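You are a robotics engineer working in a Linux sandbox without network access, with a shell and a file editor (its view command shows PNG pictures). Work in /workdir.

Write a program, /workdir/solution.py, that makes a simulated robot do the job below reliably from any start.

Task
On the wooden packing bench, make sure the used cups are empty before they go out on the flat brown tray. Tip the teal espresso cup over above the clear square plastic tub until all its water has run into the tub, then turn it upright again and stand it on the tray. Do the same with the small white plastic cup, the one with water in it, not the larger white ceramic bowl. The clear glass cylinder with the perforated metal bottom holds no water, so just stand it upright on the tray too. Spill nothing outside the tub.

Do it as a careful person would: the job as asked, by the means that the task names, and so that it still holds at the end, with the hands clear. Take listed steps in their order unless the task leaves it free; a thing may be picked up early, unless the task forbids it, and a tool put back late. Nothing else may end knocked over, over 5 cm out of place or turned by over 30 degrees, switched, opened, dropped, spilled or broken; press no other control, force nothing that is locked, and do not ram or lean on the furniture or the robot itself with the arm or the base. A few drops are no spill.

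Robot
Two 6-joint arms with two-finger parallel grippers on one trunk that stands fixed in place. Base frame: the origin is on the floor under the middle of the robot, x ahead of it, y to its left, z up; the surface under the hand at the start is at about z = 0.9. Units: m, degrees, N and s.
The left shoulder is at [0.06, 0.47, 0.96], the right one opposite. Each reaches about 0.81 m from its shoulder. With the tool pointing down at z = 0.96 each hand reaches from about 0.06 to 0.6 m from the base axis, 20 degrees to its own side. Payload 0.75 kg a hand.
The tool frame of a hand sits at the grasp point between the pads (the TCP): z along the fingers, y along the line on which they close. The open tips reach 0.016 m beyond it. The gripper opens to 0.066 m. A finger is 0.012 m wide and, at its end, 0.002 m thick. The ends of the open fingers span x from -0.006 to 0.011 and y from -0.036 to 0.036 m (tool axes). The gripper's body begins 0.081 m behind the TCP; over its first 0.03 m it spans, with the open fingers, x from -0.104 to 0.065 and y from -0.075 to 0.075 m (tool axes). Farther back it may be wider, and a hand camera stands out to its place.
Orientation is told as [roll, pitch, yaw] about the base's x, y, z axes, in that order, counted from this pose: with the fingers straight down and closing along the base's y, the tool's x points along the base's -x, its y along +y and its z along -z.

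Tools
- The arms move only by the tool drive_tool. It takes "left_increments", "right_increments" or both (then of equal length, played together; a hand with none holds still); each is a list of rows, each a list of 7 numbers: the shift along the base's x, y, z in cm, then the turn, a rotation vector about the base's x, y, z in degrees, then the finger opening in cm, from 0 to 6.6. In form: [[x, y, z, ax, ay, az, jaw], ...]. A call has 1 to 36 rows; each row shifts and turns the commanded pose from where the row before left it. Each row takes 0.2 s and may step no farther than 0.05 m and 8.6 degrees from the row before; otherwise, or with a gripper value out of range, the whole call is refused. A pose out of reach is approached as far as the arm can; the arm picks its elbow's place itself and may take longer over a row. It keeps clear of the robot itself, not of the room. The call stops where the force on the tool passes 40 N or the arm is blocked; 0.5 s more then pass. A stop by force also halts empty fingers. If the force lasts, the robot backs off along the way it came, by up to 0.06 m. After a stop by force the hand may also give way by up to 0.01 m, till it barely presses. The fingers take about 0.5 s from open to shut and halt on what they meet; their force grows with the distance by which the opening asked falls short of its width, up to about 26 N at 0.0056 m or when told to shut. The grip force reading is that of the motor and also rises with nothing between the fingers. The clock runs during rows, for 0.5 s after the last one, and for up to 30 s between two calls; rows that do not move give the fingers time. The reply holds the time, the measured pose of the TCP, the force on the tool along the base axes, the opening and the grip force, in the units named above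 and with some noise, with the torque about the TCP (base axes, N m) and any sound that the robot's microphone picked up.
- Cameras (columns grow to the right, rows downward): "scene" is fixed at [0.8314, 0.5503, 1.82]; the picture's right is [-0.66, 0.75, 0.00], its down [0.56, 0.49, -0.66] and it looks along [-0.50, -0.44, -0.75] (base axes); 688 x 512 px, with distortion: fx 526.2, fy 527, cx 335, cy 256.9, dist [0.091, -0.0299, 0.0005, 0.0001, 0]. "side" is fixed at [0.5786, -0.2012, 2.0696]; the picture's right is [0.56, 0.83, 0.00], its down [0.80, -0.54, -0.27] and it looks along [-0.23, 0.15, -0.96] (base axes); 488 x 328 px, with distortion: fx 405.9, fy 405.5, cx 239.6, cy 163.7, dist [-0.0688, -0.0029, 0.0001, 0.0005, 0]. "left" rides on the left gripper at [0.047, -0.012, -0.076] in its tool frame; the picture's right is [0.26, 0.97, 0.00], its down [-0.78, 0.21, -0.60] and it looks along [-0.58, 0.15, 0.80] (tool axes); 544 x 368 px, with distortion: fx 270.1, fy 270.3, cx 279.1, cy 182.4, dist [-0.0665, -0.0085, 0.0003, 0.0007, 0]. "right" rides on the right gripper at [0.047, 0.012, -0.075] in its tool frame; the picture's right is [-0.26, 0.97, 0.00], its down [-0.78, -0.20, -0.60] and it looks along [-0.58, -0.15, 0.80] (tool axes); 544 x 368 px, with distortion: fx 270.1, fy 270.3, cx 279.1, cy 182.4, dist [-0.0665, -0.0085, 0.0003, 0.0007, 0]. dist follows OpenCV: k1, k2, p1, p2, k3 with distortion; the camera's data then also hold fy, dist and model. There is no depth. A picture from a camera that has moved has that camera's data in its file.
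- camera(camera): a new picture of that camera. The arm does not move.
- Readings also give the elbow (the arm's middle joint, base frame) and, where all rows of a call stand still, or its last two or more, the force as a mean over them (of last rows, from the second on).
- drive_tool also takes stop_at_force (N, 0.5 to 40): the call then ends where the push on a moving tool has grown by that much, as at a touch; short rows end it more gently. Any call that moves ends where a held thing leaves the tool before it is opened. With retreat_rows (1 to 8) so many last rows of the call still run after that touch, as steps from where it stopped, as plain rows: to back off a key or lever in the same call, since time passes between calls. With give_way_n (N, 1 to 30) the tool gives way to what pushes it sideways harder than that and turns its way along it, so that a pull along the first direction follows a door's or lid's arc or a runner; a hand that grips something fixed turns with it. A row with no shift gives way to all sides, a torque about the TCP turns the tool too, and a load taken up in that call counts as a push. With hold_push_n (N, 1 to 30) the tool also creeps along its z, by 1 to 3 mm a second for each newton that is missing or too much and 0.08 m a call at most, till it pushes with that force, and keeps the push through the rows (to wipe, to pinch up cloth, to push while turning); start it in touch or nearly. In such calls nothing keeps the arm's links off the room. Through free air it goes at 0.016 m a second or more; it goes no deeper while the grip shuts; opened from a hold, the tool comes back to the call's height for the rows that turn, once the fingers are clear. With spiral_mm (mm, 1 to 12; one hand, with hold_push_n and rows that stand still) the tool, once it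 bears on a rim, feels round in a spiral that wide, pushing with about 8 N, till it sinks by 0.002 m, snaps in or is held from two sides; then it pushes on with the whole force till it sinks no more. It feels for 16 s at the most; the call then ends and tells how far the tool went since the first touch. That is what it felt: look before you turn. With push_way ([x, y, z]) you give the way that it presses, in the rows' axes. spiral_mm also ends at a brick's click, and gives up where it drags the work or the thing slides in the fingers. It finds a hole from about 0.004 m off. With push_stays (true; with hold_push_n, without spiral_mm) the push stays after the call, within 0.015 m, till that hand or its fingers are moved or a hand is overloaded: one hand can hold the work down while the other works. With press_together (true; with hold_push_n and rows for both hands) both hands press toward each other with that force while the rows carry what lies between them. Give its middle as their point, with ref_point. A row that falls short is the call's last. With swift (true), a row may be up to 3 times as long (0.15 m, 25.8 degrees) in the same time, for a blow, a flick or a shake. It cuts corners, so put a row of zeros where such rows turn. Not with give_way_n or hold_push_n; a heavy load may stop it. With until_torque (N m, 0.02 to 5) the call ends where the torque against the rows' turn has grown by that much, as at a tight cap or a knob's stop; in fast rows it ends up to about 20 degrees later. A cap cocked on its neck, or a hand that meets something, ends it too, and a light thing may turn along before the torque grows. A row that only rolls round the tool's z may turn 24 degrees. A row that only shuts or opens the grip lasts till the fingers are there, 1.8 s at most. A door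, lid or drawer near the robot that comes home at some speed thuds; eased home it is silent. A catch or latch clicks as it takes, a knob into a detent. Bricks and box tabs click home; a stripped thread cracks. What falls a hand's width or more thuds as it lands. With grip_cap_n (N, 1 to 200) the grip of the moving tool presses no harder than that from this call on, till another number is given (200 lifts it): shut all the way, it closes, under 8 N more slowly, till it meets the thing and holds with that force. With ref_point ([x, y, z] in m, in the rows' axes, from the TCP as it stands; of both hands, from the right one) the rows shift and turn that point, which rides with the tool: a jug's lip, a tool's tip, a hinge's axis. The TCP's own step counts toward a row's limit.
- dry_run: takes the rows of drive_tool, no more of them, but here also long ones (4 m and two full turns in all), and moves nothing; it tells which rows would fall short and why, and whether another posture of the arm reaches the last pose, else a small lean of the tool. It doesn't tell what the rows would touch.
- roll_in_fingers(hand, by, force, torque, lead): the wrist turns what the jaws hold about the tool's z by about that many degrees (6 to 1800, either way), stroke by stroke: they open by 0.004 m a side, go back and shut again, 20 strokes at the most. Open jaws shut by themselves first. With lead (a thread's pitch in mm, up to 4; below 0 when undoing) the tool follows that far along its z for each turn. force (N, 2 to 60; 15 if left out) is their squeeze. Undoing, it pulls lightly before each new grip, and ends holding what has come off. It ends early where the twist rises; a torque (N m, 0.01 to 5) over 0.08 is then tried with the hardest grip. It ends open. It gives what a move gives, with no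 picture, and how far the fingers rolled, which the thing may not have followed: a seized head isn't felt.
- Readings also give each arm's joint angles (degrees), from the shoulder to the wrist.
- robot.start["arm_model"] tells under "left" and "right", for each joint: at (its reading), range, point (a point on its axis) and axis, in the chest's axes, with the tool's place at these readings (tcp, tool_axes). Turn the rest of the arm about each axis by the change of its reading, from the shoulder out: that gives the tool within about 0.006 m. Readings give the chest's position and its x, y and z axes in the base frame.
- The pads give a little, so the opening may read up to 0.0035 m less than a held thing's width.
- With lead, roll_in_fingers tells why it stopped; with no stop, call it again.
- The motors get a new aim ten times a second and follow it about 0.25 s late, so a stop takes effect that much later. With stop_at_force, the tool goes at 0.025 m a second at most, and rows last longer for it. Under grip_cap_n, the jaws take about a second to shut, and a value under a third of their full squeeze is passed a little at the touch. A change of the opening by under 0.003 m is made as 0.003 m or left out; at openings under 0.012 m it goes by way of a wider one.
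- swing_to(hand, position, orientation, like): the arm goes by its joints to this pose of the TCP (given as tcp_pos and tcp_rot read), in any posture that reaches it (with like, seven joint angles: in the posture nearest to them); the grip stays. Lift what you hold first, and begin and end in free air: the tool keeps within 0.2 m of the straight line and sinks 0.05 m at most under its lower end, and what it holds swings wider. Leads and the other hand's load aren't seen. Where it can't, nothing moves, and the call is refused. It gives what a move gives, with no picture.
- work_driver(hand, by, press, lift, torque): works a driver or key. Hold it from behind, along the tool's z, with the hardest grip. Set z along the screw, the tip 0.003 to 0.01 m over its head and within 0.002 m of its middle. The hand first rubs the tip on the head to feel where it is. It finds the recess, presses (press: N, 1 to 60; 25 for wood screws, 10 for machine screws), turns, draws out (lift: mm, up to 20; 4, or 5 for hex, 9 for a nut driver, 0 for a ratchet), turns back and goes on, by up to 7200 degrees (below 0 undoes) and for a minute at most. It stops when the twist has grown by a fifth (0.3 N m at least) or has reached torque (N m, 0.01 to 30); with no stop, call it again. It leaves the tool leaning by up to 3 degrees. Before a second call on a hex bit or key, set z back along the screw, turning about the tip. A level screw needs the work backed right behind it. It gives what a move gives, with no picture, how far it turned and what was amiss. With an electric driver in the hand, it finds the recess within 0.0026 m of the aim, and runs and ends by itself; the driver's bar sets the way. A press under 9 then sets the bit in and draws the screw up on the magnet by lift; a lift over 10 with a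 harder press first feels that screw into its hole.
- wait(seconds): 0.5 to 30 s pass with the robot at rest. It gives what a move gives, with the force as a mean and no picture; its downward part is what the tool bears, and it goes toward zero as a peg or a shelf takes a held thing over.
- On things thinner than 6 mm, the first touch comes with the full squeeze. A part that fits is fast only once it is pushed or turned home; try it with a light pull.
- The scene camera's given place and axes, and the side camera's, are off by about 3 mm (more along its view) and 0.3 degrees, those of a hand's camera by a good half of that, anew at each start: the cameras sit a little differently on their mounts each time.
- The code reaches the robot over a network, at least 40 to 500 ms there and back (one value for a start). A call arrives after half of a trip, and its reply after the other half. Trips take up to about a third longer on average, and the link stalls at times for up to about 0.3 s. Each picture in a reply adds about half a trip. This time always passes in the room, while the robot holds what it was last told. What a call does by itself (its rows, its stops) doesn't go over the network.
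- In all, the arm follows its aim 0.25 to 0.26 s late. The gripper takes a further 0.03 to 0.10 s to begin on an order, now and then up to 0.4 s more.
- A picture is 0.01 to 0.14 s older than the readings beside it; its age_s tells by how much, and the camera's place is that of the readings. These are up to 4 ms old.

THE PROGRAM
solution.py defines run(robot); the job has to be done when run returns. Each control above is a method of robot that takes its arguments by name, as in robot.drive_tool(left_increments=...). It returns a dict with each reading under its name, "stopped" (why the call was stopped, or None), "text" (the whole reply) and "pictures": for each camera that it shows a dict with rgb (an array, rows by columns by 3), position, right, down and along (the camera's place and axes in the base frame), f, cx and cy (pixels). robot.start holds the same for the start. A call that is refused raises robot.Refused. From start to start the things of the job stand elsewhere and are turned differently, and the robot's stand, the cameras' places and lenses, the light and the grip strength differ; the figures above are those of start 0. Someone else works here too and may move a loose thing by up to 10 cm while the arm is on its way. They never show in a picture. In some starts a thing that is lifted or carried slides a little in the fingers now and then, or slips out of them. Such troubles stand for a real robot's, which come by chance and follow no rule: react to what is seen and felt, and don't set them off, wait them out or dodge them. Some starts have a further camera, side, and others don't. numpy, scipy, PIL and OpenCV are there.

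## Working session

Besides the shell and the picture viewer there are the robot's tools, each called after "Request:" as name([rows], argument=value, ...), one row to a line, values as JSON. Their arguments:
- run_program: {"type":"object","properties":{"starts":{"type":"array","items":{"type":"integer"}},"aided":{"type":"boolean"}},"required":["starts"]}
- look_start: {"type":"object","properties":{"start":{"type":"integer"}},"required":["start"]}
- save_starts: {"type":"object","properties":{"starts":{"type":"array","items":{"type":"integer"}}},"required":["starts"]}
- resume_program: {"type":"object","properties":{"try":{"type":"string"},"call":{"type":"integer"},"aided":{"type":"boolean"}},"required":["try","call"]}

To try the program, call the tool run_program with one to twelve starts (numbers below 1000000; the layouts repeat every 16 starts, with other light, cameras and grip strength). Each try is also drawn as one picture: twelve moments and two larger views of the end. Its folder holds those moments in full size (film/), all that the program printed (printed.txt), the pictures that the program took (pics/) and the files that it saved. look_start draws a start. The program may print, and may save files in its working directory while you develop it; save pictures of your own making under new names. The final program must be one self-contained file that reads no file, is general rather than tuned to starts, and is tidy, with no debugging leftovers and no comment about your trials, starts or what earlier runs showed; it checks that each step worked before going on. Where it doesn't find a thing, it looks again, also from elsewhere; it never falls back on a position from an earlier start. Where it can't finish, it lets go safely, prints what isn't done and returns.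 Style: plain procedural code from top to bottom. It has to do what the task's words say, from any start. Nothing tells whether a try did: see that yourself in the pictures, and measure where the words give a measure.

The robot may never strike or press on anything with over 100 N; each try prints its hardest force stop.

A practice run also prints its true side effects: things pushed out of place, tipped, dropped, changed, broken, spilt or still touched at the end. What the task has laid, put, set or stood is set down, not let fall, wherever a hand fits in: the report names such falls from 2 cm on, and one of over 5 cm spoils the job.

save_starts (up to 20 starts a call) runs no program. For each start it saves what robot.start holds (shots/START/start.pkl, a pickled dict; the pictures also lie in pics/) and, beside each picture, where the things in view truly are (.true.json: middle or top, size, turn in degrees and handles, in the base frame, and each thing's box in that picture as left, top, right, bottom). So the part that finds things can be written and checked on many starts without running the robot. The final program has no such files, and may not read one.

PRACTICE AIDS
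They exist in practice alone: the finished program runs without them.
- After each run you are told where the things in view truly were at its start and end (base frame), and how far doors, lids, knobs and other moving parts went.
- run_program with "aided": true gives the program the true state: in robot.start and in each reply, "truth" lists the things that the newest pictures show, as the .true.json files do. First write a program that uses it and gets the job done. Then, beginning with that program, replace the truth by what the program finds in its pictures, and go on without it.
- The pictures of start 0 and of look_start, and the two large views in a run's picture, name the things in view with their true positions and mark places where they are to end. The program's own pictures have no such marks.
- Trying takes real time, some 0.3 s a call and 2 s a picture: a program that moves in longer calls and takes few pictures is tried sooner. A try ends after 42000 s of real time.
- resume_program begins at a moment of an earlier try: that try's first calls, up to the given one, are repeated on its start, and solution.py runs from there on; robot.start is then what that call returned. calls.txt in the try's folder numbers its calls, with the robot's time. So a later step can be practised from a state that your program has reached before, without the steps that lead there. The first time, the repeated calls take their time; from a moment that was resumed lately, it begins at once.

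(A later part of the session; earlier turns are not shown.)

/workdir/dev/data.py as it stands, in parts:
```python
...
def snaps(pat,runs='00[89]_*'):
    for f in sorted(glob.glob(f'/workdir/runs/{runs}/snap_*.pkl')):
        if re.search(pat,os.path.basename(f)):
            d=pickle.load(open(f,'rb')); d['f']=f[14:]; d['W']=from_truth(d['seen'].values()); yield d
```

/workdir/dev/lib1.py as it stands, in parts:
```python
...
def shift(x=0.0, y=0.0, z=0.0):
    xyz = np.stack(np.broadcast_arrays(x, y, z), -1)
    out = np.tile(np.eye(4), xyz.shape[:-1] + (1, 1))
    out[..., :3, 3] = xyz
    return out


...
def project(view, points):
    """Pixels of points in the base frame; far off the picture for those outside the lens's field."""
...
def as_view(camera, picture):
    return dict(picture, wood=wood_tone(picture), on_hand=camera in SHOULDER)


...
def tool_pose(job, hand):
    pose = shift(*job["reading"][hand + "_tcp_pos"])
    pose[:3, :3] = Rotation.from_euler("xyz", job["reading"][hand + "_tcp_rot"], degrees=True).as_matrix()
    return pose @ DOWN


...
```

```bash
cd /workdir/dev; cat p2_plan.py p3_move.py
```

```text
# ---------------------------------------------------------------- planning

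def strain(hand, tool):
    """Cost of tool poses that take the arm near a joint limit, full stretch or a singularity."""
    axis = tool[..., :3, Z]
    wrist = tool[..., :3, 3] - HAND * axis - SHOULDER[hand]
    reach = np.linalg.norm(wrist, axis=-1)
    waist = np.arctan2(wrist[..., Y], wrist[..., X])
    cosine = (FOREARM**2 + reach**2 - UPPER_ARM**2) / (2 * FOREARM * reach)
    slope = np.arcsin(wrist[..., Z] / reach) - np.arccos(np.minimum(cosine, 1))
    forearm = np.stack([np.cos(slope) * np.cos(waist), np.cos(slope) * np.sin(waist), np.sin(slope)], -1)
    sideways = np.stack([-np.sin(waist), np.cos(waist), 0 * waist], -1)
    hinge = np.cross(forearm, axis)
    roll = np.degrees(np.arctan2((axis * sideways).sum(-1), (axis * np.cross(sideways, forearm)).sum(-1)))
    bend = np.degrees(np.arccos(np.clip((forearm * axis).sum(-1), -1, 1)))
    twist = np.degrees(np.arctan2((tool[..., :3, X] * hinge).sum(-1), (tool[..., :3, Y] * hinge).sum(-1)))
    excess = [(reach - 0.52) / 0.03, (reach - 0.57) / 0.005,
              (0.17 - np.linalg.norm(wrist[..., :2], axis=-1)) / 0.04,
              (np.abs(roll) - 120) / 10, (np.abs(twist) - 125) / 9, (bend - 110) / 3.5, (32 - bend) / 7]
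    return (np.maximum(excess, 0) ** 2).sum(0)


def hand_balls(jaw):
    """The hand as balls (x, y, z, radius) in the tool frame: fingers, rail, camera, bracket, wrist."""
    balls = [(0, side * jaw / 2, 0.016 - back, 0.003 + 0.4 * back)
             for side in (-1, 1) for back in (0.005, 0.018, 0.032, 0.048, 0.066)]
    balls += [(x, y, -0.095, 0.02) for x in (-0.01, 0.01) for y in (-0.06, -0.03, 0, 0.03, 0.06)]
    balls += [(0.048, 0, -0.087, 0.026), (-0.05, 0, -0.118, 0.028), (-0.092, 0, -0.118, 0.028)]
    balls += [(0, 0, z, 0.04) for z in (-0.135, -0.17, -0.205)]
    return np.array(balls)


def outline(name):
    """Points on a vessel's rim, foot and handle, in its own frame."""
    v = VESSELS[name]
    handle = [(v["rim"] + v["handle"], 0, -0.008), (v["foot"] + v["handle"], 0, -0.8 * v["height"])]
    return np.vstack([circle(v["rim"], 0, 8), circle(v["foot"], -v["height"], 8), handle])


def loaded_balls(name, hold, jaw=0.004):
    """The hand with a vessel in it; `hold` is the tool's pose in the vessel's frame."""
    points = local(hold, outline(name))
    return np.vstack([hand_balls(jaw), np.column_stack([points, np.full(len(points), 0.002)])])


def clearance(tool, balls, things):
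    """Least distance between the balls, riding on each tool pose, and the things."""
    points = apply(tool, balls[:, :3])
    height = points[..., Z]
    nearest = np.full(height.shape, 1.0)
    for name, pose in things.items():
        xy = local(pose, points)[..., :2]
        if name == "tub":
            half = np.interp(height, [BENCH, TUB_TOP], [TUB_FOOT_HALF, TUB_HALF])
            across, top = box_distance(xy, half[..., None], TUB_CORNER), TUB_TOP
        elif name in VESSELS:
            middle = VESSELS[name]["handle"] / 2
            across = np.maximum(np.linalg.norm(xy - [middle, 0], axis=-1) - VESSELS[name]["rim"] - middle, 0)
            top = pose[Z, 3]
        else:
            continue
        nearest = np.minimum(nearest, np.hypot(across, np.maximum(height - top, 0)))
    return (nearest - balls[:, 3]).min(-1)


def crowding(tool, balls, things):
    """Cost of too little room round the hand."""
    return (np.maximum(0.035 - clearance(tool, balls, things), 0) / 0.008) ** 2


def pinch(name, side, slant, azimuth):
    """The tool's pose in a vessel's frame when it pinches the wall at `azimuth`.

    With side 1 the vessel is on the hand's left, with -1 on its right.
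    """
    v = VESSELS[name]
    depth = v["depth"] - 0.0002 * (slant - v["slants"][0])
    return (turn(Z, azimuth) @ shift(v["wall"], 0, -depth) @ turn(Y, v["taper"])
            @ turn(Z, 90 * side) @ shift(0.003) @ turn(Y, -slant) @ DOWN)


def on_handle(name, azimuths):
    """Cost of pinching or pouring at these places round the rim."""
    return (np.maximum(75 - np.abs(wrap(azimuths)), 0) / 10) ** 2 * bool(VESSELS[name]["handle"])


def pouring(name, hold, lip, tub, heading, tilt):
    """Tool poses that tip the held cup by `tilt` toward `heading`, in the middle of the tub."""
    side = np.sign(local(hold, np.zeros(3))[Y])
    cup = turn(Y, tilt) @ shift(-VESSELS[name]["rim"]) @ turn(Z, -bearing(hold[:3, 3]) - side * lip)
    points = apply(cup, outline(name))
    middle = (points.min(-2) + points.max(-2)) / 2
    lip_z = np.interp(tilt, POUR_TILT, POUR_LIP_Z) + LIPS[lip]
    return shift(*tub[:2, 3]) @ turn(Z, heading) @ shift(-middle[..., X], -middle[..., Y], lip_z) @ cup @ hold


def plan_pour(hand, name, hold, lip, things):
    """Cost of the easiest pour and its tool poses, one for each of the TILTS."""
    headings = np.arange(-180, 180, 7.5)
    tool = pouring(name, hold, lip, things["tub"], headings, np.array(POUR_TILT)[:, None])
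    costs = crowding(tool, loaded_balls(name, hold), things) + strain(hand, shift(z=2 * SAG) @ tool)
    swing = wrap(headings[:, None] - headings)
    total, sources = costs[0], []
    for cost, step in zip(costs[1:], np.diff(POUR_TILT)):
        through = total + (swing / step) ** 2
        sources.append(through.argmin(1))
        total = through.min(1) + cost
    chosen = [total.argmin()]
    for source in sources[::-1]:
        chosen.insert(0, source[chosen[0]])
    heading = np.interp(TILTS, POUR_TILT, np.unwrap(headings[chosen], period=360))
    return total.min() / 3, pouring(name, hold, lip, things["tub"], heading, TILTS)


def tray_room(name):
    """How far from the tray's middle a vessel may be stood."""
    return TRAY_HALF - VESSELS[name]["foot"] - 0.024


def hand_for(pose):
    return min(SHOULDER, key=lambda hand: np.linalg.norm(pose[:3, 3] - SHOULDER[hand]))


def nearest_spot(name, things):
    """The place on the tray that the hand for this vessel reaches most easily."""
    shoulder = local(things["tray"], SHOULDER[hand_for(things[name])])
    return (things["tray"] @ shift(*np.clip(shoulder[:2], -tray_room(name), tray_room(name))))[:2, 3]


def plan_stand(hand, name, hold, things, keep_free):
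    """Cost and tool pose of the best way to stand the held vessel on the tray, off the spots `keep_free`."""
    v, room = VESSELS[name], tray_room(name)
    grid = np.meshgrid(np.linspace(-room[X], room[X], 15), np.linspace(-room[Y], room[Y], 19))
    xy = np.stack(grid, -1).reshape(-1, 2)
    spots = (things["tray"] @ shift(*xy.T))[:, :2, 3]
    costs = (np.maximum(0.03 - (room - np.abs(xy)), 0) / 0.025) ** 2 @ np.ones(2)
    costs += 8 * np.linalg.norm(spots - SHOULDER[hand][:2], axis=-1)
    for spot in [*keep_free, *(things[key][:2, 3] for key in VESSELS if key in things)]:
        costs += 100 * (np.linalg.norm(spots - spot, axis=-1) < 0.075)
    few = costs.argsort()[:90]
    spots, swings = spots[few, None], np.arange(-45, 46, 15)
    headings = bearing(spots - SHOULDER[hand][:2]) + swings - bearing(-hold[:3, X])
    vessel = shift(spots[..., X], spots[..., Y], TRAY_FLOOR + v["height"]) @ turn(Z, headings)
    tool = vessel @ hold
    costs = costs[few, None] + (swings / 60) ** 2 + 1.5 * strain(hand, shift(z=0.025) @ tool)
    costs += crowding(tool, loaded_balls(name, hold, v["ajar"]), things)
    for spot in keep_free:
        away = np.linalg.norm(apply(vessel, np.array([[0, 0, 0], [v["handle"], 0, 0]]))[..., :2] - spot, axis=-1)
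        costs += (np.maximum(0.14 - away.min(-1), 0) / 0.027) ** 4
    best = np.unravel_index(costs.argmin(), costs.shape)
    return costs[best], tool[best]


def plan_pinch(hand, name, things, full, keep_free, failed):
    """The hold and lip that suit the pick-up and all that follows it; None if it cannot be picked up.

    `failed` are the hand's headings at which a pinch has gone wrong.
    """
    v = VESSELS[name]
    others = {key: pose for key, pose in things.items() if key != name}
    azimuths = np.arange(-180, 180, 7.5)
    options = []
    for (rank, slant), side in product(enumerate(v["slants"]), (1, -1)):
        holds = pinch(name, side, slant, azimuths)
        tool = things[name] @ holds
        headings = bearing(-tool[:, :3, X])
        approach = tool @ shift(z=[[0], [-0.035], [-0.07]])
        costs = (crowding(approach, hand_balls(v["ajar"]), others) + strain(hand, approach)).max(0)
        costs += strain(hand, shift(z=0.08) @ tool)
        costs += (wrap(headings - bearing(things[name][:3, 3] - SHOULDER[hand])) / 60) ** 2
        costs += on_handle(name, azimuths) + sum(8 * (np.abs(wrap(headings - other)) < 20) for other in failed)
        for lip in LIPS if full else (None,):
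            picking = costs + (on_handle(name, azimuths + side * lip) if full else 0)
            hold = holds[picking.argmin()]
            cost = picking.min() + 8 * rank
            if picking.min() < TOO_COSTLY and all(cost < option[0] for option in options):
                cost += plan_stand(hand, name, hold, others, keep_free)[0]
                cost += plan_pour(hand, name, hold, lip, others)[0] + 200 * LIPS[lip] if full else 0
                options.append((cost, hold, lip))
    return min(options, key=lambda option: option[0])[1:] if options else None


def plan_route(hand, start, goal, balls, things):
    """Tool poses from start to goal that rise just enough to clear what stands between."""
    t = np.linspace(0, 1, 25)
    lifts = np.arange(0, 0.2, 0.0125)
    spin = Rotation.from_matrix(goal[:3, :3] @ start[:3, :3].T).as_rotvec()
    spins = [spin] if np.linalg.norm(spin) < 1.5 else [spin, spin * (1 - 2 * np.pi / np.linalg.norm(spin))]
    way = goal[:3, 3] - start[:3, 3]
    options = []
    for spin in spins:
        for bow in (0, -0.2, 0.2, -0.45, 0.45):
            route = np.tile(np.eye(4), (len(t), 1, 1))
            route[:, :3, :3] = Rotation.from_rotvec(t[:, None] * spin).as_matrix() @ start[:3, :3]
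            route[:, :3, 3] = start[:3, 3] + np.outer(t, way) + np.outer(bow * np.sin(np.pi * t), [-way[Y], way[X], 0])
            raised = shift(z=lifts)[:, None] @ route
            room = clearance(shift(z=-0.02) @ raised, balls, things)
            wanted = np.minimum(0.033, np.interp(t, [0, 0.15, 0.85, 1], [room[0, 0] - 0.001, 0.1, 0.1, room[0, -1] - 0.001]))
            low = (apply(raised, balls[:, :3])[..., Z] - balls[:, 3]).min(-1) < TRAY_TOP + 0.022
            lift = np.where((room < wanted) | low, lifts[:, None] + lifts[1], 0).max(0)
            height = route[:, Z, 3] + lift
            height = np.minimum(np.maximum.accumulate(height), np.maximum.accumulate(height[::-1])[::-1])
            route[:, Z, 3] = np.maximum(height, ndimage.uniform_filter1d(height, 3))
            options.append((strain(hand, route).max() + 4 * abs(bow) + 20 * lift.max() + np.linalg.norm(spin), route))
    return [*min(options, key=lambda option: option[0])[1], goal]


# ---------------------------------------------------------------- moving

def tool_pose(job, hand):
    pose = shift(*job["reading"][hand + "_tcp_pos"])
    pose[:3, :3] = Rotation.from_euler("xyz", job["reading"][hand + "_tcp_rot"], degrees=True).as_matrix()
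    return pose @ DOWN


def holding(job, hand):
    return 0.0008 < job["reading"][hand + "_finger_gap"] < 0.012


def queue(job, hand, steps):
    """Add steps of (shift in m, rotation vector in degrees) to the rows that `play` will send."""
    job["rows"] += [[*(100 * step[:3]).tolist(), *step[3:].tolist(), round(100 * job["jaw"][hand], 2)] for step in steps]


def play(job, hand):
    """Run the queued rows; True if they all ran."""
    rows, job["rows"], job["views"] = job["rows"], [], {}
    for first in range(0, len(rows), 36):
        job["reading"] = job["robot"].drive_tool(**{hand + "_increments": rows[first:first + 36]})
        if job["reading"]["stopped"] or "out of reach" in job["reading"]["text"]:
            job["aim"][hand] = tool_pose(job, hand)
            job["jaw"][hand] = 0.0 if holding(job, hand) else min(job["reading"][hand + "_finger_gap"], 0.066)
            return False
    return True


def follow(job, hand, route, speed, spin=42):
    """Queue a smooth move through `route`, at most `speed` m/s and `spin` degrees/s on each leg."""
    route = np.array([job["aim"][hand], *route])
    places, turns = route[:, :3, 3], Rotation.from_matrix(route[:, :3, :3])
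    seconds = np.maximum(np.linalg.norm(np.diff(places, axis=0), axis=1) / speed,
                         np.degrees((turns[1:] * turns[:-1].inv()).magnitude()) / spin)
    clock = np.concatenate([[0], np.cumsum(seconds + 1e-6)])
    ticks = np.pad(np.linspace(0, clock[-1], int(np.ceil(clock[-1] / 0.2)) + 1), 1, mode="edge")
    places = np.stack([np.interp(ticks, clock, axis) for axis in places.T], 1)
    places = ndimage.uniform_filter1d(places, 3, axis=0, mode="nearest")
    turns = Rotation.from_matrix(ndimage.uniform_filter1d(Slerp(clock, turns)(ticks).as_matrix(), 3, axis=0, mode="nearest"))
    queue(job, hand, np.hstack([np.diff(places, axis=0), (turns[1:] * turns[:-1].inv()).as_rotvec(degrees=True)]))
    job["aim"][hand] = route[-1]


def set_jaw(job, hand, opening):
    """Queue a row for the arm to come to rest, then one for the fingers."""
    queue(job, hand, np.zeros((1, 6)))
    job["jaw"][hand] = opening
    queue(job, hand, np.zeros((1, 6)))


def travel(job, hand, goal):
    """Go to a tool pose, over whatever stands between; True if the hand got there."""
    grip = job["grip"]
    balls = loaded_balls(grip["name"], grip["hold"]) if grip else hand_balls(job["jaw"][hand])
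    follow(job, hand, plan_route(hand, job["aim"][hand], goal, balls, job["things"]), 0.2 if grip else 0.24)
    return play(job, hand)


def withdraw(job, hand, name):
    """Open the fingers and draw them up and back from a vessel's wall."""
    set_jaw(job, hand, VESSELS[name]["ajar"])
    above = shift(z=0.05) @ job["aim"][hand]
    follow(job, hand, [above, above @ shift(z=-0.045)], 0.14)
    return play(job, hand)


def go_home(job, hand):
    for _ in range(3):
        if np.allclose(job["aim"][hand], job["home"][hand]) or travel(job, hand, job["home"][hand]):
            return


# ---------------------------------------------------------------- keeping track of things

def look(job, camera):
    """What a camera shows now; one picture serves until the robot moves again."""
    if camera not in job["views"]:
        job["views"][camera] = as_view(camera, job["robot"].camera(camera=camera)["pictures"][camera])
    return job["views"][camera]


def sight(job, name, cameras, reach=0.13, enough=1.0, unturned=False, rises=(0.0,)):
    """Seek a thing within `reach` of its noted place, or all over the bench, and note where it is."""
    things = job["things"]
    middle, half = (things[name][:2, 3], (reach, reach)) if name in things else ((0.45, 0), (0.21, 0.66))
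    others = {key: pose for key, pose in things.items() if key != name}
    yaw = bearing(things[name][:3, X]) if unturned else None
    found = find(name, [look(job, camera) for camera in cameras], middle, half, others, enough, yaw, rises)
    if found is not None:
        things[name] = found
    return found is not None


def sight_closely(job, name, hand):
    """Measure a vessel just under the hand with that hand's camera."""
    return sight(job, name, [hand], reach=0.035, enough=0.85, unturned=True, rises=RISES[name])


def sight_again(job, name):
    """Follow the tub or the tray, which the arm may partly hide."""
    return sight(job, name, job["fixed"], enough=0.85, unturned=True)


def search(job, name, hands):
    """Seek a thing, moving the hands between looks so that they see and hide other places."""
    cameras = [*job["fixed"], *(hands if name in VESSELS else ())]
    if sight(job, name, cameras):
        return True
    for (x, y, yaw), hand in product(LOOKOUTS, hands):
        side, aim = np.sign(SHOULDER[hand][Y]), job["aim"][hand]
        goal = shift(x, side * y, 1.13) @ turn(Z, side * yaw) @ DOWN
        if job["grip"]:
            swing = bearing(goal[:3, 3] - SHOULDER[hand]) - bearing(aim[:3, 3] - SHOULDER[hand])
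            goal[:3, :3] = (turn(Z, swing) @ aim)[:3, :3]
        follow(job, hand, [shift(z=np.clip(1.06 - aim[Z, 3], 0, 0.05)) @ aim], 0.14)
        travel(job, hand, goal)
        if sight(job, name, cameras):
            return True
    return False


def in_place(job, name, hand, limit):
    """Whether the tub or the tray is seen within `limit` of its noted place; if not, its new place is noted."""
    things, before, here = job["things"], job["things"][name], job["aim"][hand]
    found = sight_again(job, name) or (search(job, name, [hand]) and travel(job, hand, here))
    if distance(things[name], before) < limit:
        things[name] = before
        return found
    if name == "tray":
        for key in job["stood"]:
            things[key] = things[name] @ np.linalg.inv(before) @ things[key]
    return False


def on_tray(job, name):
    spot = local(job["things"]["tray"], job["things"][name][:3, 3])[:2]
    return (np.abs(spot) < TRAY_HALF - VESSELS[name]["foot"] + 0.005).all()
```

```bash
cd /workdir/dev; cat p4_steps.py; cat logw.py mk.sh; ls; ls ..
```

```text
# ---------------------------------------------------------------- steps

def keep_free(job, name):
    """The spots on the tray that the vessels still to come should get."""
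    later = list(VESSELS)[list(VESSELS).index(name) + 1:]
    return [nearest_spot(key, job["things"]) for key in later if key in job["things"] and key not in job["stood"]]


def close_in(job, name, hand, hold):
    """Pinch a vessel as planned. Returns "held", "moved" if the plan is out of date, or "failed"."""
    things = job["things"]
    planned = dict(things)
    job["jaw"][hand] = VESSELS[name]["ajar"]
    if not travel(job, hand, planned[name] @ hold @ shift(z=-0.065)):
        withdraw(job, hand, name)
        search(job, name, [hand])
        return "failed"
    if not sight_closely(job, name, hand):
        search(job, name, [hand])
        return "moved" if distance(things[name], planned[name]) > 0.03 else "failed"
    twist = wrap(bearing(things[name][:3, X]) - bearing(planned[name][:3, X]))
    if distance(things[name], planned[name]) > 0.025 or abs(twist) > 25:
        return "moved"
    if name in job["full"] and sight_again(job, "tub") and distance(things["tub"], planned["tub"]) > 0.025:
        return "moved"
    grasp = shift(*(things[name] - planned[name])[:3, 3]) @ planned[name] @ hold
    follow(job, hand, [shift(z=0.022) @ grasp @ shift(z=-0.01), grasp], 0.08)
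    set_jaw(job, hand, 0.0)
    if play(job, hand) and holding(job, hand) and job["reading"][hand + "_finger_gap"] < 0.009:
        return "held"
    withdraw(job, hand, name)
    search(job, name, [hand])
    return "failed"


def pick_up(job, name):
    """Take a vessel by its wall and note the grip; True if it is held."""
    failed = []
    for _ in range(8):
        hand = hand_for(job["things"][name])
        for other in SHOULDER.keys() - {hand}:
            go_home(job, other)
        plan = plan_pinch(hand, name, job["things"], name in job["full"], keep_free(job, name), failed)
        if plan is None:
            return False
        hold, lip = plan
        heading = bearing(-(job["things"][name] @ hold)[:3, X])
        outcome = close_in(job, name, hand, hold)
        if outcome == "held":
            level = shift(z=job["things"].pop(name)[Z, 3] - BENCH - VESSELS[name]["height"])
            job["grip"] = dict(name=name, hand=hand, hold=hold, lip=lip, level=level, origin=job["aim"][hand])
            return True
        if outcome == "failed":
            failed.append(heading)
    return False


def tilt_of(tool, hold):
    return np.degrees(np.arccos(np.clip((tool @ np.linalg.inv(hold))[Z, Z], -1, 1)))


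def pour(job):
    """Tip the held cup right over in the tub; True if that worked. Its way back upright is left queued."""
    name, hand, hold, lip, level = (job["grip"][key] for key in ("name", "hand", "hold", "lip", "level"))
    for _ in range(5):
        path = level @ shift(z=SAG) @ plan_pour(hand, name, hold, lip, job["things"])[1]
        arrived = travel(job, hand, path[0])
        if not holding(job, hand):
            return False
        if not (in_place(job, "tub", hand, 0.012) and arrived):
            continue
        follow(job, hand, path, 0.12, np.where((TILTS > 40) & (TILTS <= 80), 26, 42))
        queue(job, hand, np.zeros((2, 6)))
        play(job, hand)
        if not holding(job, hand):
            return False
        tilt = tilt_of(tool_pose(job, hand), hold)
        way_back = shift(z=np.maximum(POUR_LIP_Z[-1] - np.interp(TILTS, POUR_TILT, POUR_LIP_Z), 0)) @ path
        follow(job, hand, way_back[TILTS <= max(tilt, TILTS[0])][::-1], 0.2)
        if tilt > 98:
            return True
    return False


def set_down(job, tool):
    """Lower the held vessel from just above `tool` and let go; True if it is then seen standing."""
    name, hand, hold = (job["grip"][key] for key in ("name", "hand", "hold"))
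    follow(job, hand, [shift(z=-0.004) @ tool], 0.06)
    withdraw(job, hand, name)
    if holding(job, hand):
        return False
    job["grip"], job["things"][name] = None, tool @ np.linalg.inv(hold)
    return sight_closely(job, name, hand) or search(job, name, [hand])


def stand(job):
    """Stand the held vessel on the tray; True if it is seen standing there."""
    name, hand, hold, level = (job["grip"][key] for key in ("name", "hand", "hold", "level"))
    for _ in range(5):
        tool = level @ plan_stand(hand, name, hold, job["things"], keep_free(job, name))[1]
        arrived = travel(job, hand, shift(z=0.035) @ tool)
        if not holding(job, hand):
            return False
        if in_place(job, "tray", hand, 0.022) and arrived and holding(job, hand):
            if set_down(job, tool):
                return on_tray(job, name)
            if not job["grip"]:
                return False
            level = shift(z=0.006) @ level
    return False


def let_go(job):
    """Free the hand: put a held vessel back where it was taken, or note where it slipped out."""
    name, hand, hold, origin = (job["grip"][key] for key in ("name", "hand", "hold", "origin"))
    for _ in range(4):
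        if job["grip"] and holding(job, hand) and travel(job, hand, shift(z=0.035) @ origin):
            set_down(job, origin)
    if job["grip"] and not holding(job, hand):
        job["grip"], job["things"][name] = None, tool_pose(job, hand) @ np.linalg.inv(hold)
        withdraw(job, hand, name)


def put_away(job, name):
    """Empty a vessel if it holds water and stand it on the tray, taking it anew if that goes wrong."""
    for _ in range(4):
        if not pick_up(job, name):
            return
        hand = job["grip"]["hand"]
        if name in job["full"] and pour(job):
            job["full"].remove(name)
        if name not in job["full"] and stand(job):
            job["stood"].append(name)
            return
        if job["grip"]:
            let_go(job)
        if job["grip"] or not search(job, name, [hand]):
            return


def check_tray(job):
    """Look whether everything still stands on the tray, and strike off what does not."""
    in_place(job, "tray", "left", 0.022)
    for name in list(job["stood"]):
        if not ((sight(job, name, job["fixed"], reach=0.03, enough=0.75) or search(job, name, SHOULDER)) and on_tray(job, name)):
            job["stood"].remove(name)


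def run(robot):
    job = dict(robot=robot, reading=robot.start, rows=[], jaw=dict.fromkeys(SHOULDER, 0.066), grip=None,
               things={}, full=list(CUPS), stood=[])
    job["views"] = {camera: as_view(camera, picture) for camera, picture in robot.start["pictures"].items()}
    job["fixed"] = [camera for camera in job["views"] if camera not in SHOULDER]
    job["home"] = {hand: tool_pose(job, hand) for hand in SHOULDER}
    job["aim"] = dict(job["home"])

    for name in LOOKS:
        if not search(job, name, SHOULDER):
            print(f"The {name} was not found.")
    for _ in range(2):
        for name in VESSELS:
            needed = {name, "tray", "tub"} if name in job["full"] else {name, "tray"}
            if name not in job["stood"] and needed <= job["things"].keys() and not job["grip"]:
                put_away(job, name)
        for hand in SHOULDER:
            go_home(job, hand)
        if job["stood"]:
            check_tray(job)
        if len(job["stood"]) == len(VESSELS):
            break
    for hand in SHOULDER:
        go_home(job, hand)

    for name in job["full"]:
        print(f"Not done: the {name} has not been emptied into the tub.")
    for name in VESSELS:
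        if name not in job["stood"]:
            print(f"Not done: the {name} is not seen standing on the tray.")


# ---- development logger
import pickle as _pk, time as _tm, builtins as _bi
_LF=[]
def print(*a):
    if not _LF: _LF.append(open('log.txt','w'))
    _bi.print(*a,file=_LF[0],flush=True)
    if isinstance(a[0],str) and a[0].startswith(('Not done','The ')): _bi.print(*a)
np.set_printoptions(precision=4,suppress=True,linewidth=220)
NAMES={'espresso cup':'espresso cup','powder measure':'white cup','scoop cup':'white cup','grounds cylinder':'glass','food tub':'tub','serving tray':'tray'}
def from_truth(ts):
    W={}
    for t in ts:
        n=NAMES.get(t['name'])
        if n in VESSELS: W[n]=shift(*t['centre'][:2],t['foot_top_z'][1])@turn(Z,t['yaw'])@shift(-VESSELS[n]['handle']/2)
        elif n: W[n]=shift(*t['centre'][:2],BENCH)@turn(Z,t['yaw']-(90 if n=='tray' else 0))
    return W
import sys as _sy
def _tag():
    f=_sy._getframe(); out=[]
    while f:
        n=f.f_code.co_name
        if n in('close_in','pour','stand','set_down','let_go','search','check_tray','go_home','withdraw'): out.append(n.replace('_',''))
        if n=='put_away': out.append(f.f_locals['name'][:3])
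        f=f.f_back
    return '-'.join(out[::-1])
class Log:
    def __init__(s,robot):
        s.r=robot; s.start=robot.start; s.Refused=robot.Refused; s.n=0; s.last=robot.start; s.seen={}; s.recs=[]
        s.note(robot.start)
    def note(s,r):
        for t in r.get('truth') or []:
            n=NAMES.get(t['name'])
            if not n: continue
            o=s.seen.get(n)
            if o and (np.linalg.norm(np.subtract(o['centre'],t['centre']))>.002 or abs(o['yaw']-t['yaw'])>3): print('      truth',n,t['centre'],t['yaw'],t['tilt'],t['foot_top_z'])
            s.seen[n]=t
    def drive_tool(s,**k):
        r=s.r.drive_tool(**k); h='left' if 'left_increments' in k else 'right'; s.n+=1; s.last=r
        job=_sy._getframe(1).f_locals['job']; g=job['grip']; s.extra=g
        print(s.n,_tag(),'rows%d'%len(k[h+'_increments']),'t',r['time_s'],h,r[h+'_tcp_pos'],r[h+'_tcp_rot'],'lag',((tool_pose({'reading':r},h)-job['aim'][h])[:3,3]*1e3).round(),'F',r[h+'_contact_force'],'gap',r[h+'_finger_gap'],r[h+'_joint angles'],r['stopped'] or '',[l for l in r['text'].split('\n') if l and not l.startswith(('left_','right_','time','chest','truth','stops so far')) and 'joints allow' not in l] or '')
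        s.note(r); s.recs.append(dict(tag=_tag(),k=k,r={a:b for a,b in r.items() if a not in('pictures',)})); return r
    def camera(s,camera):
        r=s.r.camera(camera=camera); s.n+=1; s.note(r)
        _pk.dump(dict(cam=camera,tag=_tag(),pic=r['pictures'][camera],truth=r.get('truth'),seen=dict(s.seen),extra=getattr(s,'extra',None),r={k:v for k,v in s.last.items() if k not in('pictures','truth')}),open(f"snap_{s.n:03d}_{camera}_{_tag()}.pkl",'wb'))
        return r
_run,_find,_match,_L=run,find,match,[]
_SC=[0]
def match(*a):
    _SC[0]=_match(*a); return _SC[0]
def find(name,views,middle,half,*a):
    F=_find(name,views,middle,half,*a)
    if _L:
        T=from_truth(_L[0].seen.values()).get(name)
        print('   find',name,'hand' if views[0]['on_hand'] else len(views),half[0],'top',np.max(_SC[0],(1,2,3,4)).round(2) if np.ndim(_SC[0]) else '',None if F is None else (F[:3,3].round(3),round(bearing(F[:3,0]))),'' if F is None or T is None else ('err',((F-T)[:3,3]*1e3).round(),round(wrap(bearing(F[:3,0])-bearing(T[:3,0])))))
    return F
def run(robot):
    L=Log(robot); _L[:]=[L]
    if HIDE_SIDE and int(robot.start['pictures']['scene']['rgb'][::7,::7].sum())%2: L.start=dict(L.start,pictures={k:v for k,v in L.start['pictures'].items() if k!='side'}); print('side hidden')
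    try: _run(L)
    finally: _pk.dump(L.recs,open('moves.pkl','wb'))
HIDE_SIDE=True
cd /workdir/dev; cat p0_head.py p1_see.py p2_plan.py p3_move.py p4_steps.py > clean.py; cat clean.py logw.py > devsol.py; cp devsol.py lib1.py; echo "print=_bi.print; find=_find; match=_match" >> lib1.py
bad.sh
base.py
c.png
c1.png
c2.png
c3.png
c4.png
cf.py
clean.py
crops.py
d1.py
data.py
devsol.py
dr.py
e1.py
e2.py
e3.py
em.py
fit.py
geo.py
gl.py
hc.py
hv.py
hz.py
lg.py
lib0.py
lib1.py
logw.py
looks.py
m1.png
m2.png
m3.png
mk.sh
mock.py
mont.py
mv.py
old
p0_head.py
p1_see.py
p2_plan.py
p3_move.py
p4_steps.py
pr.py
sel.py
sn.py
sp.py
sq.py
sq2.py
summ.py
t1.py
t10.py
t11.py
t2.py
t3.py
t4.py
t5.py
t6.py
t7.py
t8.py
t9.py
tb.py
tk.py
tp.py
train.py
tv.py
ty.py
vw.py
zs.py
dev
pics
runs
shots
solution.py
start0
```

```bash
cd /workdir/dev; cat em.py dr.py data.py hz.py; ls ../runs | tail -20; ls ../runs/014*100*; cat ../runs/014*100*/log.txt | cut -c1-260
```

```text
from train import *
rows=[]
for pat,n,h in eval(sys.argv[2]):
    r=[]
    for R in sorted(glob.glob(f'/workdir/runs/{sys.argv[1]}')):
        ds=list(snaps(pat,os.path.basename(R)))
        if not ds: r.append(np.zeros((SZ,SZ,3),'u1')) if 'SZ' in dir() else None; continue
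        d=ds[-1]; SZ=min(240,1900//len(glob.glob(f'/workdir/runs/{sys.argv[1]}')))
        p=d['W'][n][:3,3] if d['r'][d['cam']+'_finger_gap' if d['cam'] in SHOULDER else 'right_finger_gap']>.01 else (tool_pose({'reading':d['r']},'right')@np.linalg.inv(d['extra']['hold']))[:3,3]
        u,v=project(d['pic'],p)
        im=cv2.resize(cv2.getRectSubPix(np.ascontiguousarray(d['pic']['rgb'][...,::-1]),(h,h),(float(u),float(v))),(SZ,SZ),interpolation=cv2.INTER_CUBIC)
        if d['cam'] in SHOULDER: im=im[::-1,::-1].copy()
        cv2.putText(im,R.split('start')[1]+' '+d['tag'],(4,16),0,.5,(0,255,0),2); r.append(im)
    rows.append(np.hstack(r))
w=max(r.shape[1] for r in rows)
cv2.imwrite('m1.png',np.vstack([np.pad(r,((0,0),(0,w-r.shape[1]),(0,0))) for r in rows]))
# date the droplets round the tub
from data import *
from lib1 import *
import sys
def lg(im): return np.log(im.astype('f4')+8)[...,1:].mean(-1)
hp=lambda g:cv2.GaussianBlur(g,(0,0),.8)-cv2.GaussianBlur(g,(0,0),4)
ims=[]
for R in sorted(glob.glob(f'/workdir/runs/{sys.argv[1]}')):
  for cam in('scene',):
    S=list(snaps(f'_{cam}_',os.path.basename(R)))
    a=lg(cv2.imread(f'{R}/pics/000_{cam}.png')); G=[lg(d['pic']['rgb'][...,::-1]) for d in S]
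    free=lambda g:~ndimage.binary_dilation(np.abs(cv2.GaussianBlur(g-a,(0,0),2.5))>.45,iterations=9)
    F=[free(g) for g in G]; D=[hp(g)-hp(a) for g in G]
    v=S[-1]['pic']; W=S[-1]['W']; W0=S[0]['W']
    ok=np.zeros(a.shape,'u1'); P=lambda p:np.stack(project(v,p),-1).round().astype('i4')
    c=W['tub'][:3,3]; pts=c+circle(.25,0,48); pts[:,0]=np.maximum(pts[:,0],W['tray'][0,3]-.13); cv2.fillPoly(ok,[P(pts)],1)
    cv2.fillConvexPoly(ok,cv2.convexHull(P(np.vstack([c+circle(.085),c+circle(.105,.095)]))),0)
    cv2.fillConvexPoly(ok,P(apply(W['tray'],np.array([[1,1,0],[1,-1,0],[-1,-1,0],[-1,1,0]])*[.155,.2,0])),0)
    for w in (W,W0):
        for n in VESSELS:
            if n in w: cv2.fillConvexPoly(ok,cv2.convexHull(P(np.vstack([w[n][:3,3]+circle(.07),w[n][:3,3]+circle(.06,-.05)]))),0)
    ok=(ok>0)&F[-1]; sd=1.48*np.median(abs(D[-1][ok])); th=max(4*sd,.022)
    Df=(D[-1]+D[-2])/2; m=ok&(abs(Df)>th)
    dist=np.linalg.norm(c-v['position']); area=(dist/v['f']*1e3)**2/abs((c-v['position'])[2]/dist)
    out=[]; first=np.full(a.shape,len(S)-1)
    for k in range(len(S)-1,-1,-1):
        has=(D[k]*np.sign(Df)>.5*abs(Df))&F[k]; 
        if k==len(S)-1: alive=m.copy()
        alive&=has|~F[k]; first[alive&has]=k
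    print(os.path.basename(R),'sd %.3f total mm2 %.0f'%(sd,m.sum()*area),' '.join(f"{d['tag']}@{d['r']['time_s']:.0f}:{(m&(first<=k)).sum()*area:.0f}" for k,d in enumerate(S) if re.search('mid|end|whifar|espleft|hover|whileft|glafar|final',d['tag'])))
import pickle,glob,json,re,os,numpy as np,builtins
from lib1 import from_truth
def shots():
    for s in sorted(int(x) for x in os.listdir('/workdir/shots')):
        d=pickle.load(open(f'/workdir/shots/{s}/start.pkl','rb'))
        ts={}
        for c in d['pictures']:
            j=json.load(open(f'/workdir/shots/{s}/pics/000_{c}.true.json'))
            for t in (j if isinstance(j,list) else j['things']): ts[t['name']]=t
        yield s,d,from_truth(ts.values())
def snaps(pat,runs='00[89]_*'):
    for f in sorted(glob.glob(f'/workdir/runs/{runs}/snap_*.pkl')):
        if re.search(pat,os.path.basename(f)):
            d=pickle.load(open(f,'rb')); d['f']=f[14:]; d['W']=from_truth(d['seen'].values()); yield d
from data import *
from lib1 import *
import sys
rows=[]
for R in sorted(glob.glob(f'/workdir/runs/{sys.argv[1]}'),key=lambda r:int(r.split('start')[1])):
    M=pickle.load(open(R+'/moves.pkl','rb')); L=open(R+'/log.txt').read()
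    for n,key in(('espresso cup','espresso cup'),('white cup','powder measure|scoop cup'),('glass','grounds cylinder')):
        h='left' if n=='glass' else 'right'
        ms=[m for m in M if m['tag'].startswith(n[:3]) and 'gohome' not in m['tag']]
        T=lambda m:[t for t in m['r']['truth'] if re.match(key,t['name'])]
        last={}
        pick=[m for m in ms if m['tag'].endswith('closein')][-1]; pour=[m for m in ms if m['tag'].endswith('pour')]; st=[m for m in ms if m['tag'].endswith('stand')][-1]
        g=[d['extra'] for d in snaps(n[:3]+'-stand',os.path.basename(R)) if d['extra']][0]
        rise=g['level'][2,3]*1e3
        def low(m): return apply(tool_pose({'reading':m['r']},h)@np.linalg.inv(g['hold']),np.vstack([circle(VESSELS[n]['rim']),circle(VESSELS[n]['foot'],-VESSELS[n]['height'])]))[:,2].min()
        def e(m): 
            t=T(m); return (round((t[0]['foot_top_z'][0]-low(m))*1e3),t[0]['tilt'],round(t[0]['foot_top_z'][0]*1e3)) if t else None
        print(R.split('start')[1],n[:3],'lip',g['lip'],'rise %3.0f'%rise,'gap %.1f'%(pick['r'][h+'_finger_gap']*1e3),'pick',e(pick),'| hover',e(pour[-2]) if pour else '','| tipped',e(pour[-1]) if pour else '','| above',e(st),'| t',[m['r']['time_s'] for m in pour[-1:]])
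013_start0
013_start1
013_start10
013_start12
013_start18
013_start23
013_start3
013_start9
014_start100
014_start101
014_start102
014_start103
014_start104
014_start105
014_start106
014_start107
014_start96
014_start97
014_start98
014_start99
calls.txt
film
film.png
log.txt
moves.pkl
pics
printed.txt
snap_002_right_esp-closein.pkl
snap_003_scene_esp-closein.pkl
snap_004_side_esp-closein.pkl
snap_007_scene_esp-pour.pkl
snap_008_side_esp-pour.pkl
snap_011_scene_esp-stand.pkl
snap_012_side_esp-stand.pkl
snap_014_right_esp-stand-setdown.pkl
snap_016_right_whi-closein.pkl
snap_017_scene_whi-closein.pkl
snap_018_side_whi-closein.pkl
snap_021_scene_whi-pour.pkl
snap_022_side_whi-pour.pkl
snap_025_scene_whi-stand.pkl
snap_026_side_whi-stand.pkl
snap_028_right_whi-stand-setdown.pkl
snap_031_left_gla-closein.pkl
snap_034_scene_gla-stand.pkl
snap_035_side_gla-stand.pkl
snap_037_left_gla-stand-setdown.pkl
snap_039_scene_checktray.pkl
snap_040_side_checktray.pkl
solution.py
   find tray 2 0.21 top [2.19 2.36] (array([0.482, 0.02 , 0.9  ]), 0) ('err', array([ 2., -0.,  0.]), 0)
   find tub 2 0.21 top [2.14 2.12] (array([ 0.555, -0.273,  0.9  ]), 5) ('err', array([5., 1., 0.]), 1)
   find espresso cup 4 0.21 top [1.84 1.52 0.38 1.98] (array([ 0.4  , -0.466,  0.956]), 165) ('err', array([-8., -0.,  0.]), 3)
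   find white cup 4 0.21 top [1.48 1.5  0.52 1.24] (array([ 0.58 , -0.484,  0.945]), 0) ('err', array([5., 4., 0.]), -25)
   find glass 4 0.21 top [1.74 2.23 0.52 0.73] (array([0.499, 0.275, 0.985]), 0) ('err', array([ 3., -0., -0.]), -43)
1 esp-closein rows7 t 3.7 right [0.3725, -0.5058, 1.0113] [9.0, -30.3, 3.0] lag [-3. -1.  3.] F [1.1, 0.7, 6.7] gap 0.034 [-18.6, -23.1, 0.0, 128.1, 24.6, 52.4, -35.4]  
   find espresso cup hand 0.035 top [1.56] (array([ 0.403, -0.456,  0.944]), 165) ('err', array([ -5.,  10., -12.]), 3)
   find tub 2 0.13 top [2.13 2.12] (array([ 0.555, -0.273,  0.9  ]), 5) ('err', array([5., 1., 0.]), 1)
5 esp-closein rows10 t 7.8 right [0.4069, -0.4814, 0.9441] [9.1, -30.3, 3.0] lag [-2.  2.  3.] F [-2.6, 0.7, 7.0] gap 0.0076 [-10.9, -12.2, 0.0, 132.5, 28.1, 35.5, -36.1]  
      truth espresso cup [0.39, -0.462, 0.929] 171.0 6 [0.896, 0.962]
6 esp-pour rows12 t 10.9 right [0.5447, -0.3019, 1.0783] [7.9, -29.7, -47.4] lag [-2. -0. -8.] F [-16.8, -10.6, -9.3] gap 0.006 [29.1, 19.7, 0.0, 65.0, -26.8, 80.4, 75.4]  
      truth espresso cup [0.559, -0.264, 1.06] 115.0 11 [1.023, 1.098]
   find tub 2 0.13 top [1.78 1.43] (array([ 0.555, -0.273,  0.9  ]), 5) ('err', array([5., 1., 0.]), 1)
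9 esp-pour rows24 t 17.1 right [0.5218, -0.2862, 1.0334] [-32.3, 72.8, -142.1] lag [-0.  1. -8.] F [7.7, 1.3, 1.8] gap 0.006 [0.1, 15.9, 0.0, 103.8, 86.1, 66.9, 72.8]  
      truth espresso cup [0.561, -0.29, 1.037] -31.0 95 [0.981, 1.093]
10 esp-stand rows32 t 24.2 right [0.4333, -0.0088, 0.9711] [8.3, -29.1, 23.7] lag [-1. -5. -9.] F [-10.1, -14.7, -2.5] gap 0.0056 [53.1, 29.3, 0.0, 69.9, -8.0, 51.5, 30.5]  
      truth espresso cup [0.407, 0.03, 0.958] -179.0 19 [0.914, 1.002]
   find tray 2 0.13 top [2.1  2.21] (array([0.48, 0.02, 0.9 ]), 0) ('err', array([-0., -0.,  0.]), 0)
13 esp-stand-setdown-withdraw rows14 t 28.5 right [0.4191, -0.0211, 1.0046] [7.7, -27.9, 24.0] lag [  2.  -2. -25.] F [6.6, 8.9, -2.9] gap 0.0336 [53.5, 25.3, 0.0, 69.7, -7.6, 57.1, 30.1]  
      truth espresso cup [0.416, 0.042, 0.932] 172.0 0 [0.904, 0.96]
   find espresso cup hand 0.035 top [1.8] (array([0.439, 0.027, 0.941]), 175) ('err', array([  9., -13., -19.]), 3)
15 whi-closein rows14 t 32.4 right [0.5437, -0.5102, 0.9939] [0.2, -29.3, 0.2] lag [-6.  5. -4.] F [-13.4, 2.0, -1.9] gap 0.0336 [-6.1, 7.7, 0.0, 98.0, 4.5, 45.3, -8.6]  
   find white cup hand 0.035 top [1.5] (array([ 0.575, -0.486,  0.927]), 0) ('err', array([ -0.,   2., -18.]), -25)
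   find tub 2 0.13 top [2.18 2.18] (array([ 0.555, -0.273,  0.9  ]), 5) ('err', array([5., 1., 0.]), 1)
19 whi-closein rows10 t 36.5 right [0.5764, -0.5147, 0.9274] [0.2, -30.5, 0.2] lag [-1.  3.  3.] F [4.1, 1.8, 10.5] gap 0.0058 [-6.3, 17.4, 0.0, 98.1, 6.2, 34.4, -10.8]  
      truth white cup [0.572, -0.493, 0.923] 33.0 3 [0.898, 0.948]
20 whi-pour rows12 t 39.7 right [0.5752, -0.2953, 1.0621] [0.7, -29.4, 46.3] lag [-5. -3. -7.] F [-18.0, -4.7, -6.6] gap 0.0056 [12.8, 20.5, 0.0, 66.4, 17.5, 69.2, -36.5]  
      truth white cup [0.554, -0.278, 1.056] 79.0 1 [1.033, 1.079]
   find tub 2 0.13 top [1.84 1.65] (array([ 0.555, -0.274,  0.9  ]), 5) ('err', array([ 5., -0.,  0.]), 1)
23 whi-pour rows24 t 45.9 right [0.5462, -0.2371, 1.025] [-73.3, 56.4, 98.9] lag [  1.   2. -15.] F [11.9, 8.9, -1.5] gap 0.0056 [40.8, 16.0, 0.0, 109.8, -111.0, 49.5, -17.7]  
      truth tub [0.54, -0.272, 0.951] 9.0 3 [0.899, 1.002]
      truth white cup [0.537, -0.259, 1.004] -22.0 104 [0.967, 1.041]
24 whi-stand rows30 t 52.6 right [0.4436, -0.1031, 0.963] [0.2, -30.2, 47.0] lag [-1. -1. -0.] F [2.1, 0.8, 6.1] gap 0.0056 [42.8, 17.2, 0.0, 90.9, 3.5, 41.9, -6.2]  
      truth tub [0.537, -0.268, 0.947] 12.0 0 [0.9, 0.995]
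      truth white cup [0.418, -0.08, 0.958] 80.0 2 [0.934, 0.982]
   find tray 2 0.13 top [1.76 1.95] (array([0.48 , 0.019, 0.9  ]), 0) ('err', array([ 0., -1.,  0.]), 0)
27 whi-stand-setdown-withdraw rows14 t 56.9 right [0.4286, -0.1187, 0.9902] [0.1, -27.9, 47.2] lag [ -1.  -0. -23.] F [0.8, 1.9, -8.2] gap 0.0336 [42.8, 12.9, 0.0, 91.1, 2.9, 48.3, -5.9]  
      truth white cup [0.419, -0.081, 0.927] 73.0 0 [0.904, 0.949]
   find white cup hand 0.035 top [1.39] (array([ 0.428, -0.088,  0.927]), 47) ('err', array([  9.,  -7., -22.]), -26)
29 gla-gohome rows11 t 60.2 right [0.3019, -0.4696, 1.152] [0.0, 1.5, 0.4] lag [ 2.  1. -6.] F [0.7, 1.9, -8.2] gap 0.0336 [0.1, -18.6, 0.0, 91.5, 0.0, 108.7, -0.4]  
30 gla-closein rows8 t 62.5 left [0.4935, 0.312, 1.0369] [0.0, -9.3, -7.4] lag [-2.  3. -3.] F [-16.5, 7.0, -6.2] gap 0.042 [21.0, 13.9, 0.0, 76.6, -2.2, 80.5, 13.7]  
   find glass hand 0.035 top [1.31] (array([0.501, 0.28 , 0.979]), 0) ('err', array([ 5.,  5., -6.]), -43)
32 gla-closein rows9 t 66.0 left [0.5066, 0.3114, 0.9712] [0.0, -10.3, -7.6] lag [-2. -1.  1.] F [-5.3, 0.9, 3.7] gap 0.0044 [20.5, 17.1, 0.0, 84.7, -2.5, 68.2, 13.6]  
      truth glass [0.499, 0.278, 0.945] 47.0 5 [0.899, 0.991]
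33 gla-stand rows8 t 68.3 left [0.4534, 0.1741, 1.004] [0.4, -9.4, -25.8] lag [-3.  4. -5.] F [-12.8, 10.9, -4.1] gap 0.0044 [37.9, 20.6, 0.0, 73.0, -2.4, 77.3, 12.4]  
      truth glass [0.434, 0.145, 0.978] 28.0 4 [0.932, 1.023]
   find tray 2 0.13 top [2.11 1.88] (array([0.48, 0.02, 0.9 ]), 0) ('err', array([-0.,  0.,  0.]), 0)
36 gla-stand-setdown-withdraw rows14 t 72.7 left [0.4519, 0.1738, 1.043] [0.6, -7.9, -25.9] lag [  2.   0. -21.] F [-1.4, 0.9, -9.2] gap 0.0416 [38.0, 21.6, 0.0, 63.8, -2.2, 87.0, 12.1]  
      truth glass [0.437, 0.141, 0.946] 28.0 0 [0.904, 0.989]
   find glass hand 0.035 top [0.93] (array([0.444, 0.143, 0.985]), -18) ('err', array([ 7.,  2., -4.]), -46)
38 gohome rows10 t 75.7 left [0.306, 0.4692, 1.1529] [-0.1, 1.2, 0.1] lag [ 6. -1. -5.] F [7.9, -0.8, 2.0] gap 0.0416 [0.1, -18.0, 0.0, 90.7, 0.1, 108.6, 0.2]  
   find tray 2 0.13 top [2.19 2.27] (array([0.48, 0.02, 0.9 ]), 0) ('err', array([-0., -0.,  0.]), 0)
   find espresso cup 2 0.03 top [2.   1.41] (array([0.431, 0.038, 0.956]), 175) ('err', array([ 1., -2., -4.]), 3)
   find white cup 2 0.03 top [1.16 1.35] (array([ 0.423, -0.083,  0.945]), 0) ('err', array([ 4., -2., -4.]), -73)
   find glass 2 0.03 top [1.43 1.91] (array([0.44 , 0.139, 0.985]), 0) ('err', array([ 3., -2., -4.]), -28)
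```

```bash
cd /workdir/dev; cat > em2.py <<'E'
from data import *
from lib1 import *
import sys
# crops of each cup before and after the pour, from the hand camera
runs=sorted(glob.glob(f'/workdir/runs/{sys.argv[1]}'),key=lambda r:int(r.split('start')[1]))
SZ=158; rows=[]
for pat,n in (('right_esp-closein','espresso cup'),('right_esp-stand-setdown','espresso cup'),('right_whi-closein','white cup'),('right_whi-stand-setdown','white cup')):
    r=[]
    for R in runs:
        ds=list(snaps(pat,os.path.basename(R)))
        if not ds: r.append(np.zeros((SZ,SZ,3),'u1')); continue
        d=ds[-1]; v=as_view('right',d['pic'])
        p=(tool_pose({'reading':d['r']},'right')@shift(z=0.06))[:3,3]
        if n in d['W']: p=d['W'][n][:3,3]-[0,0,.015]
        u,w=project(d['pic'],p)
        im=cv2.resize(cv2.getRectSubPix(np.ascontiguousarray(d['pic']['rgb'][...,::-1]),(190,190),(float(u),float(w))),(SZ,SZ),interpolation=cv2.INTER_AREA)[::-1,::-1].copy()
        cv2.putText(im,R.split('start')[1],(4,16),0,.5,(0,255,0),2); r.append(im)
    rows.append(np.hstack(r))
cv2.imwrite('m1.png',np.vstack(rows))
E
python3 em2.py '014*'
```

```text
(no output)
```

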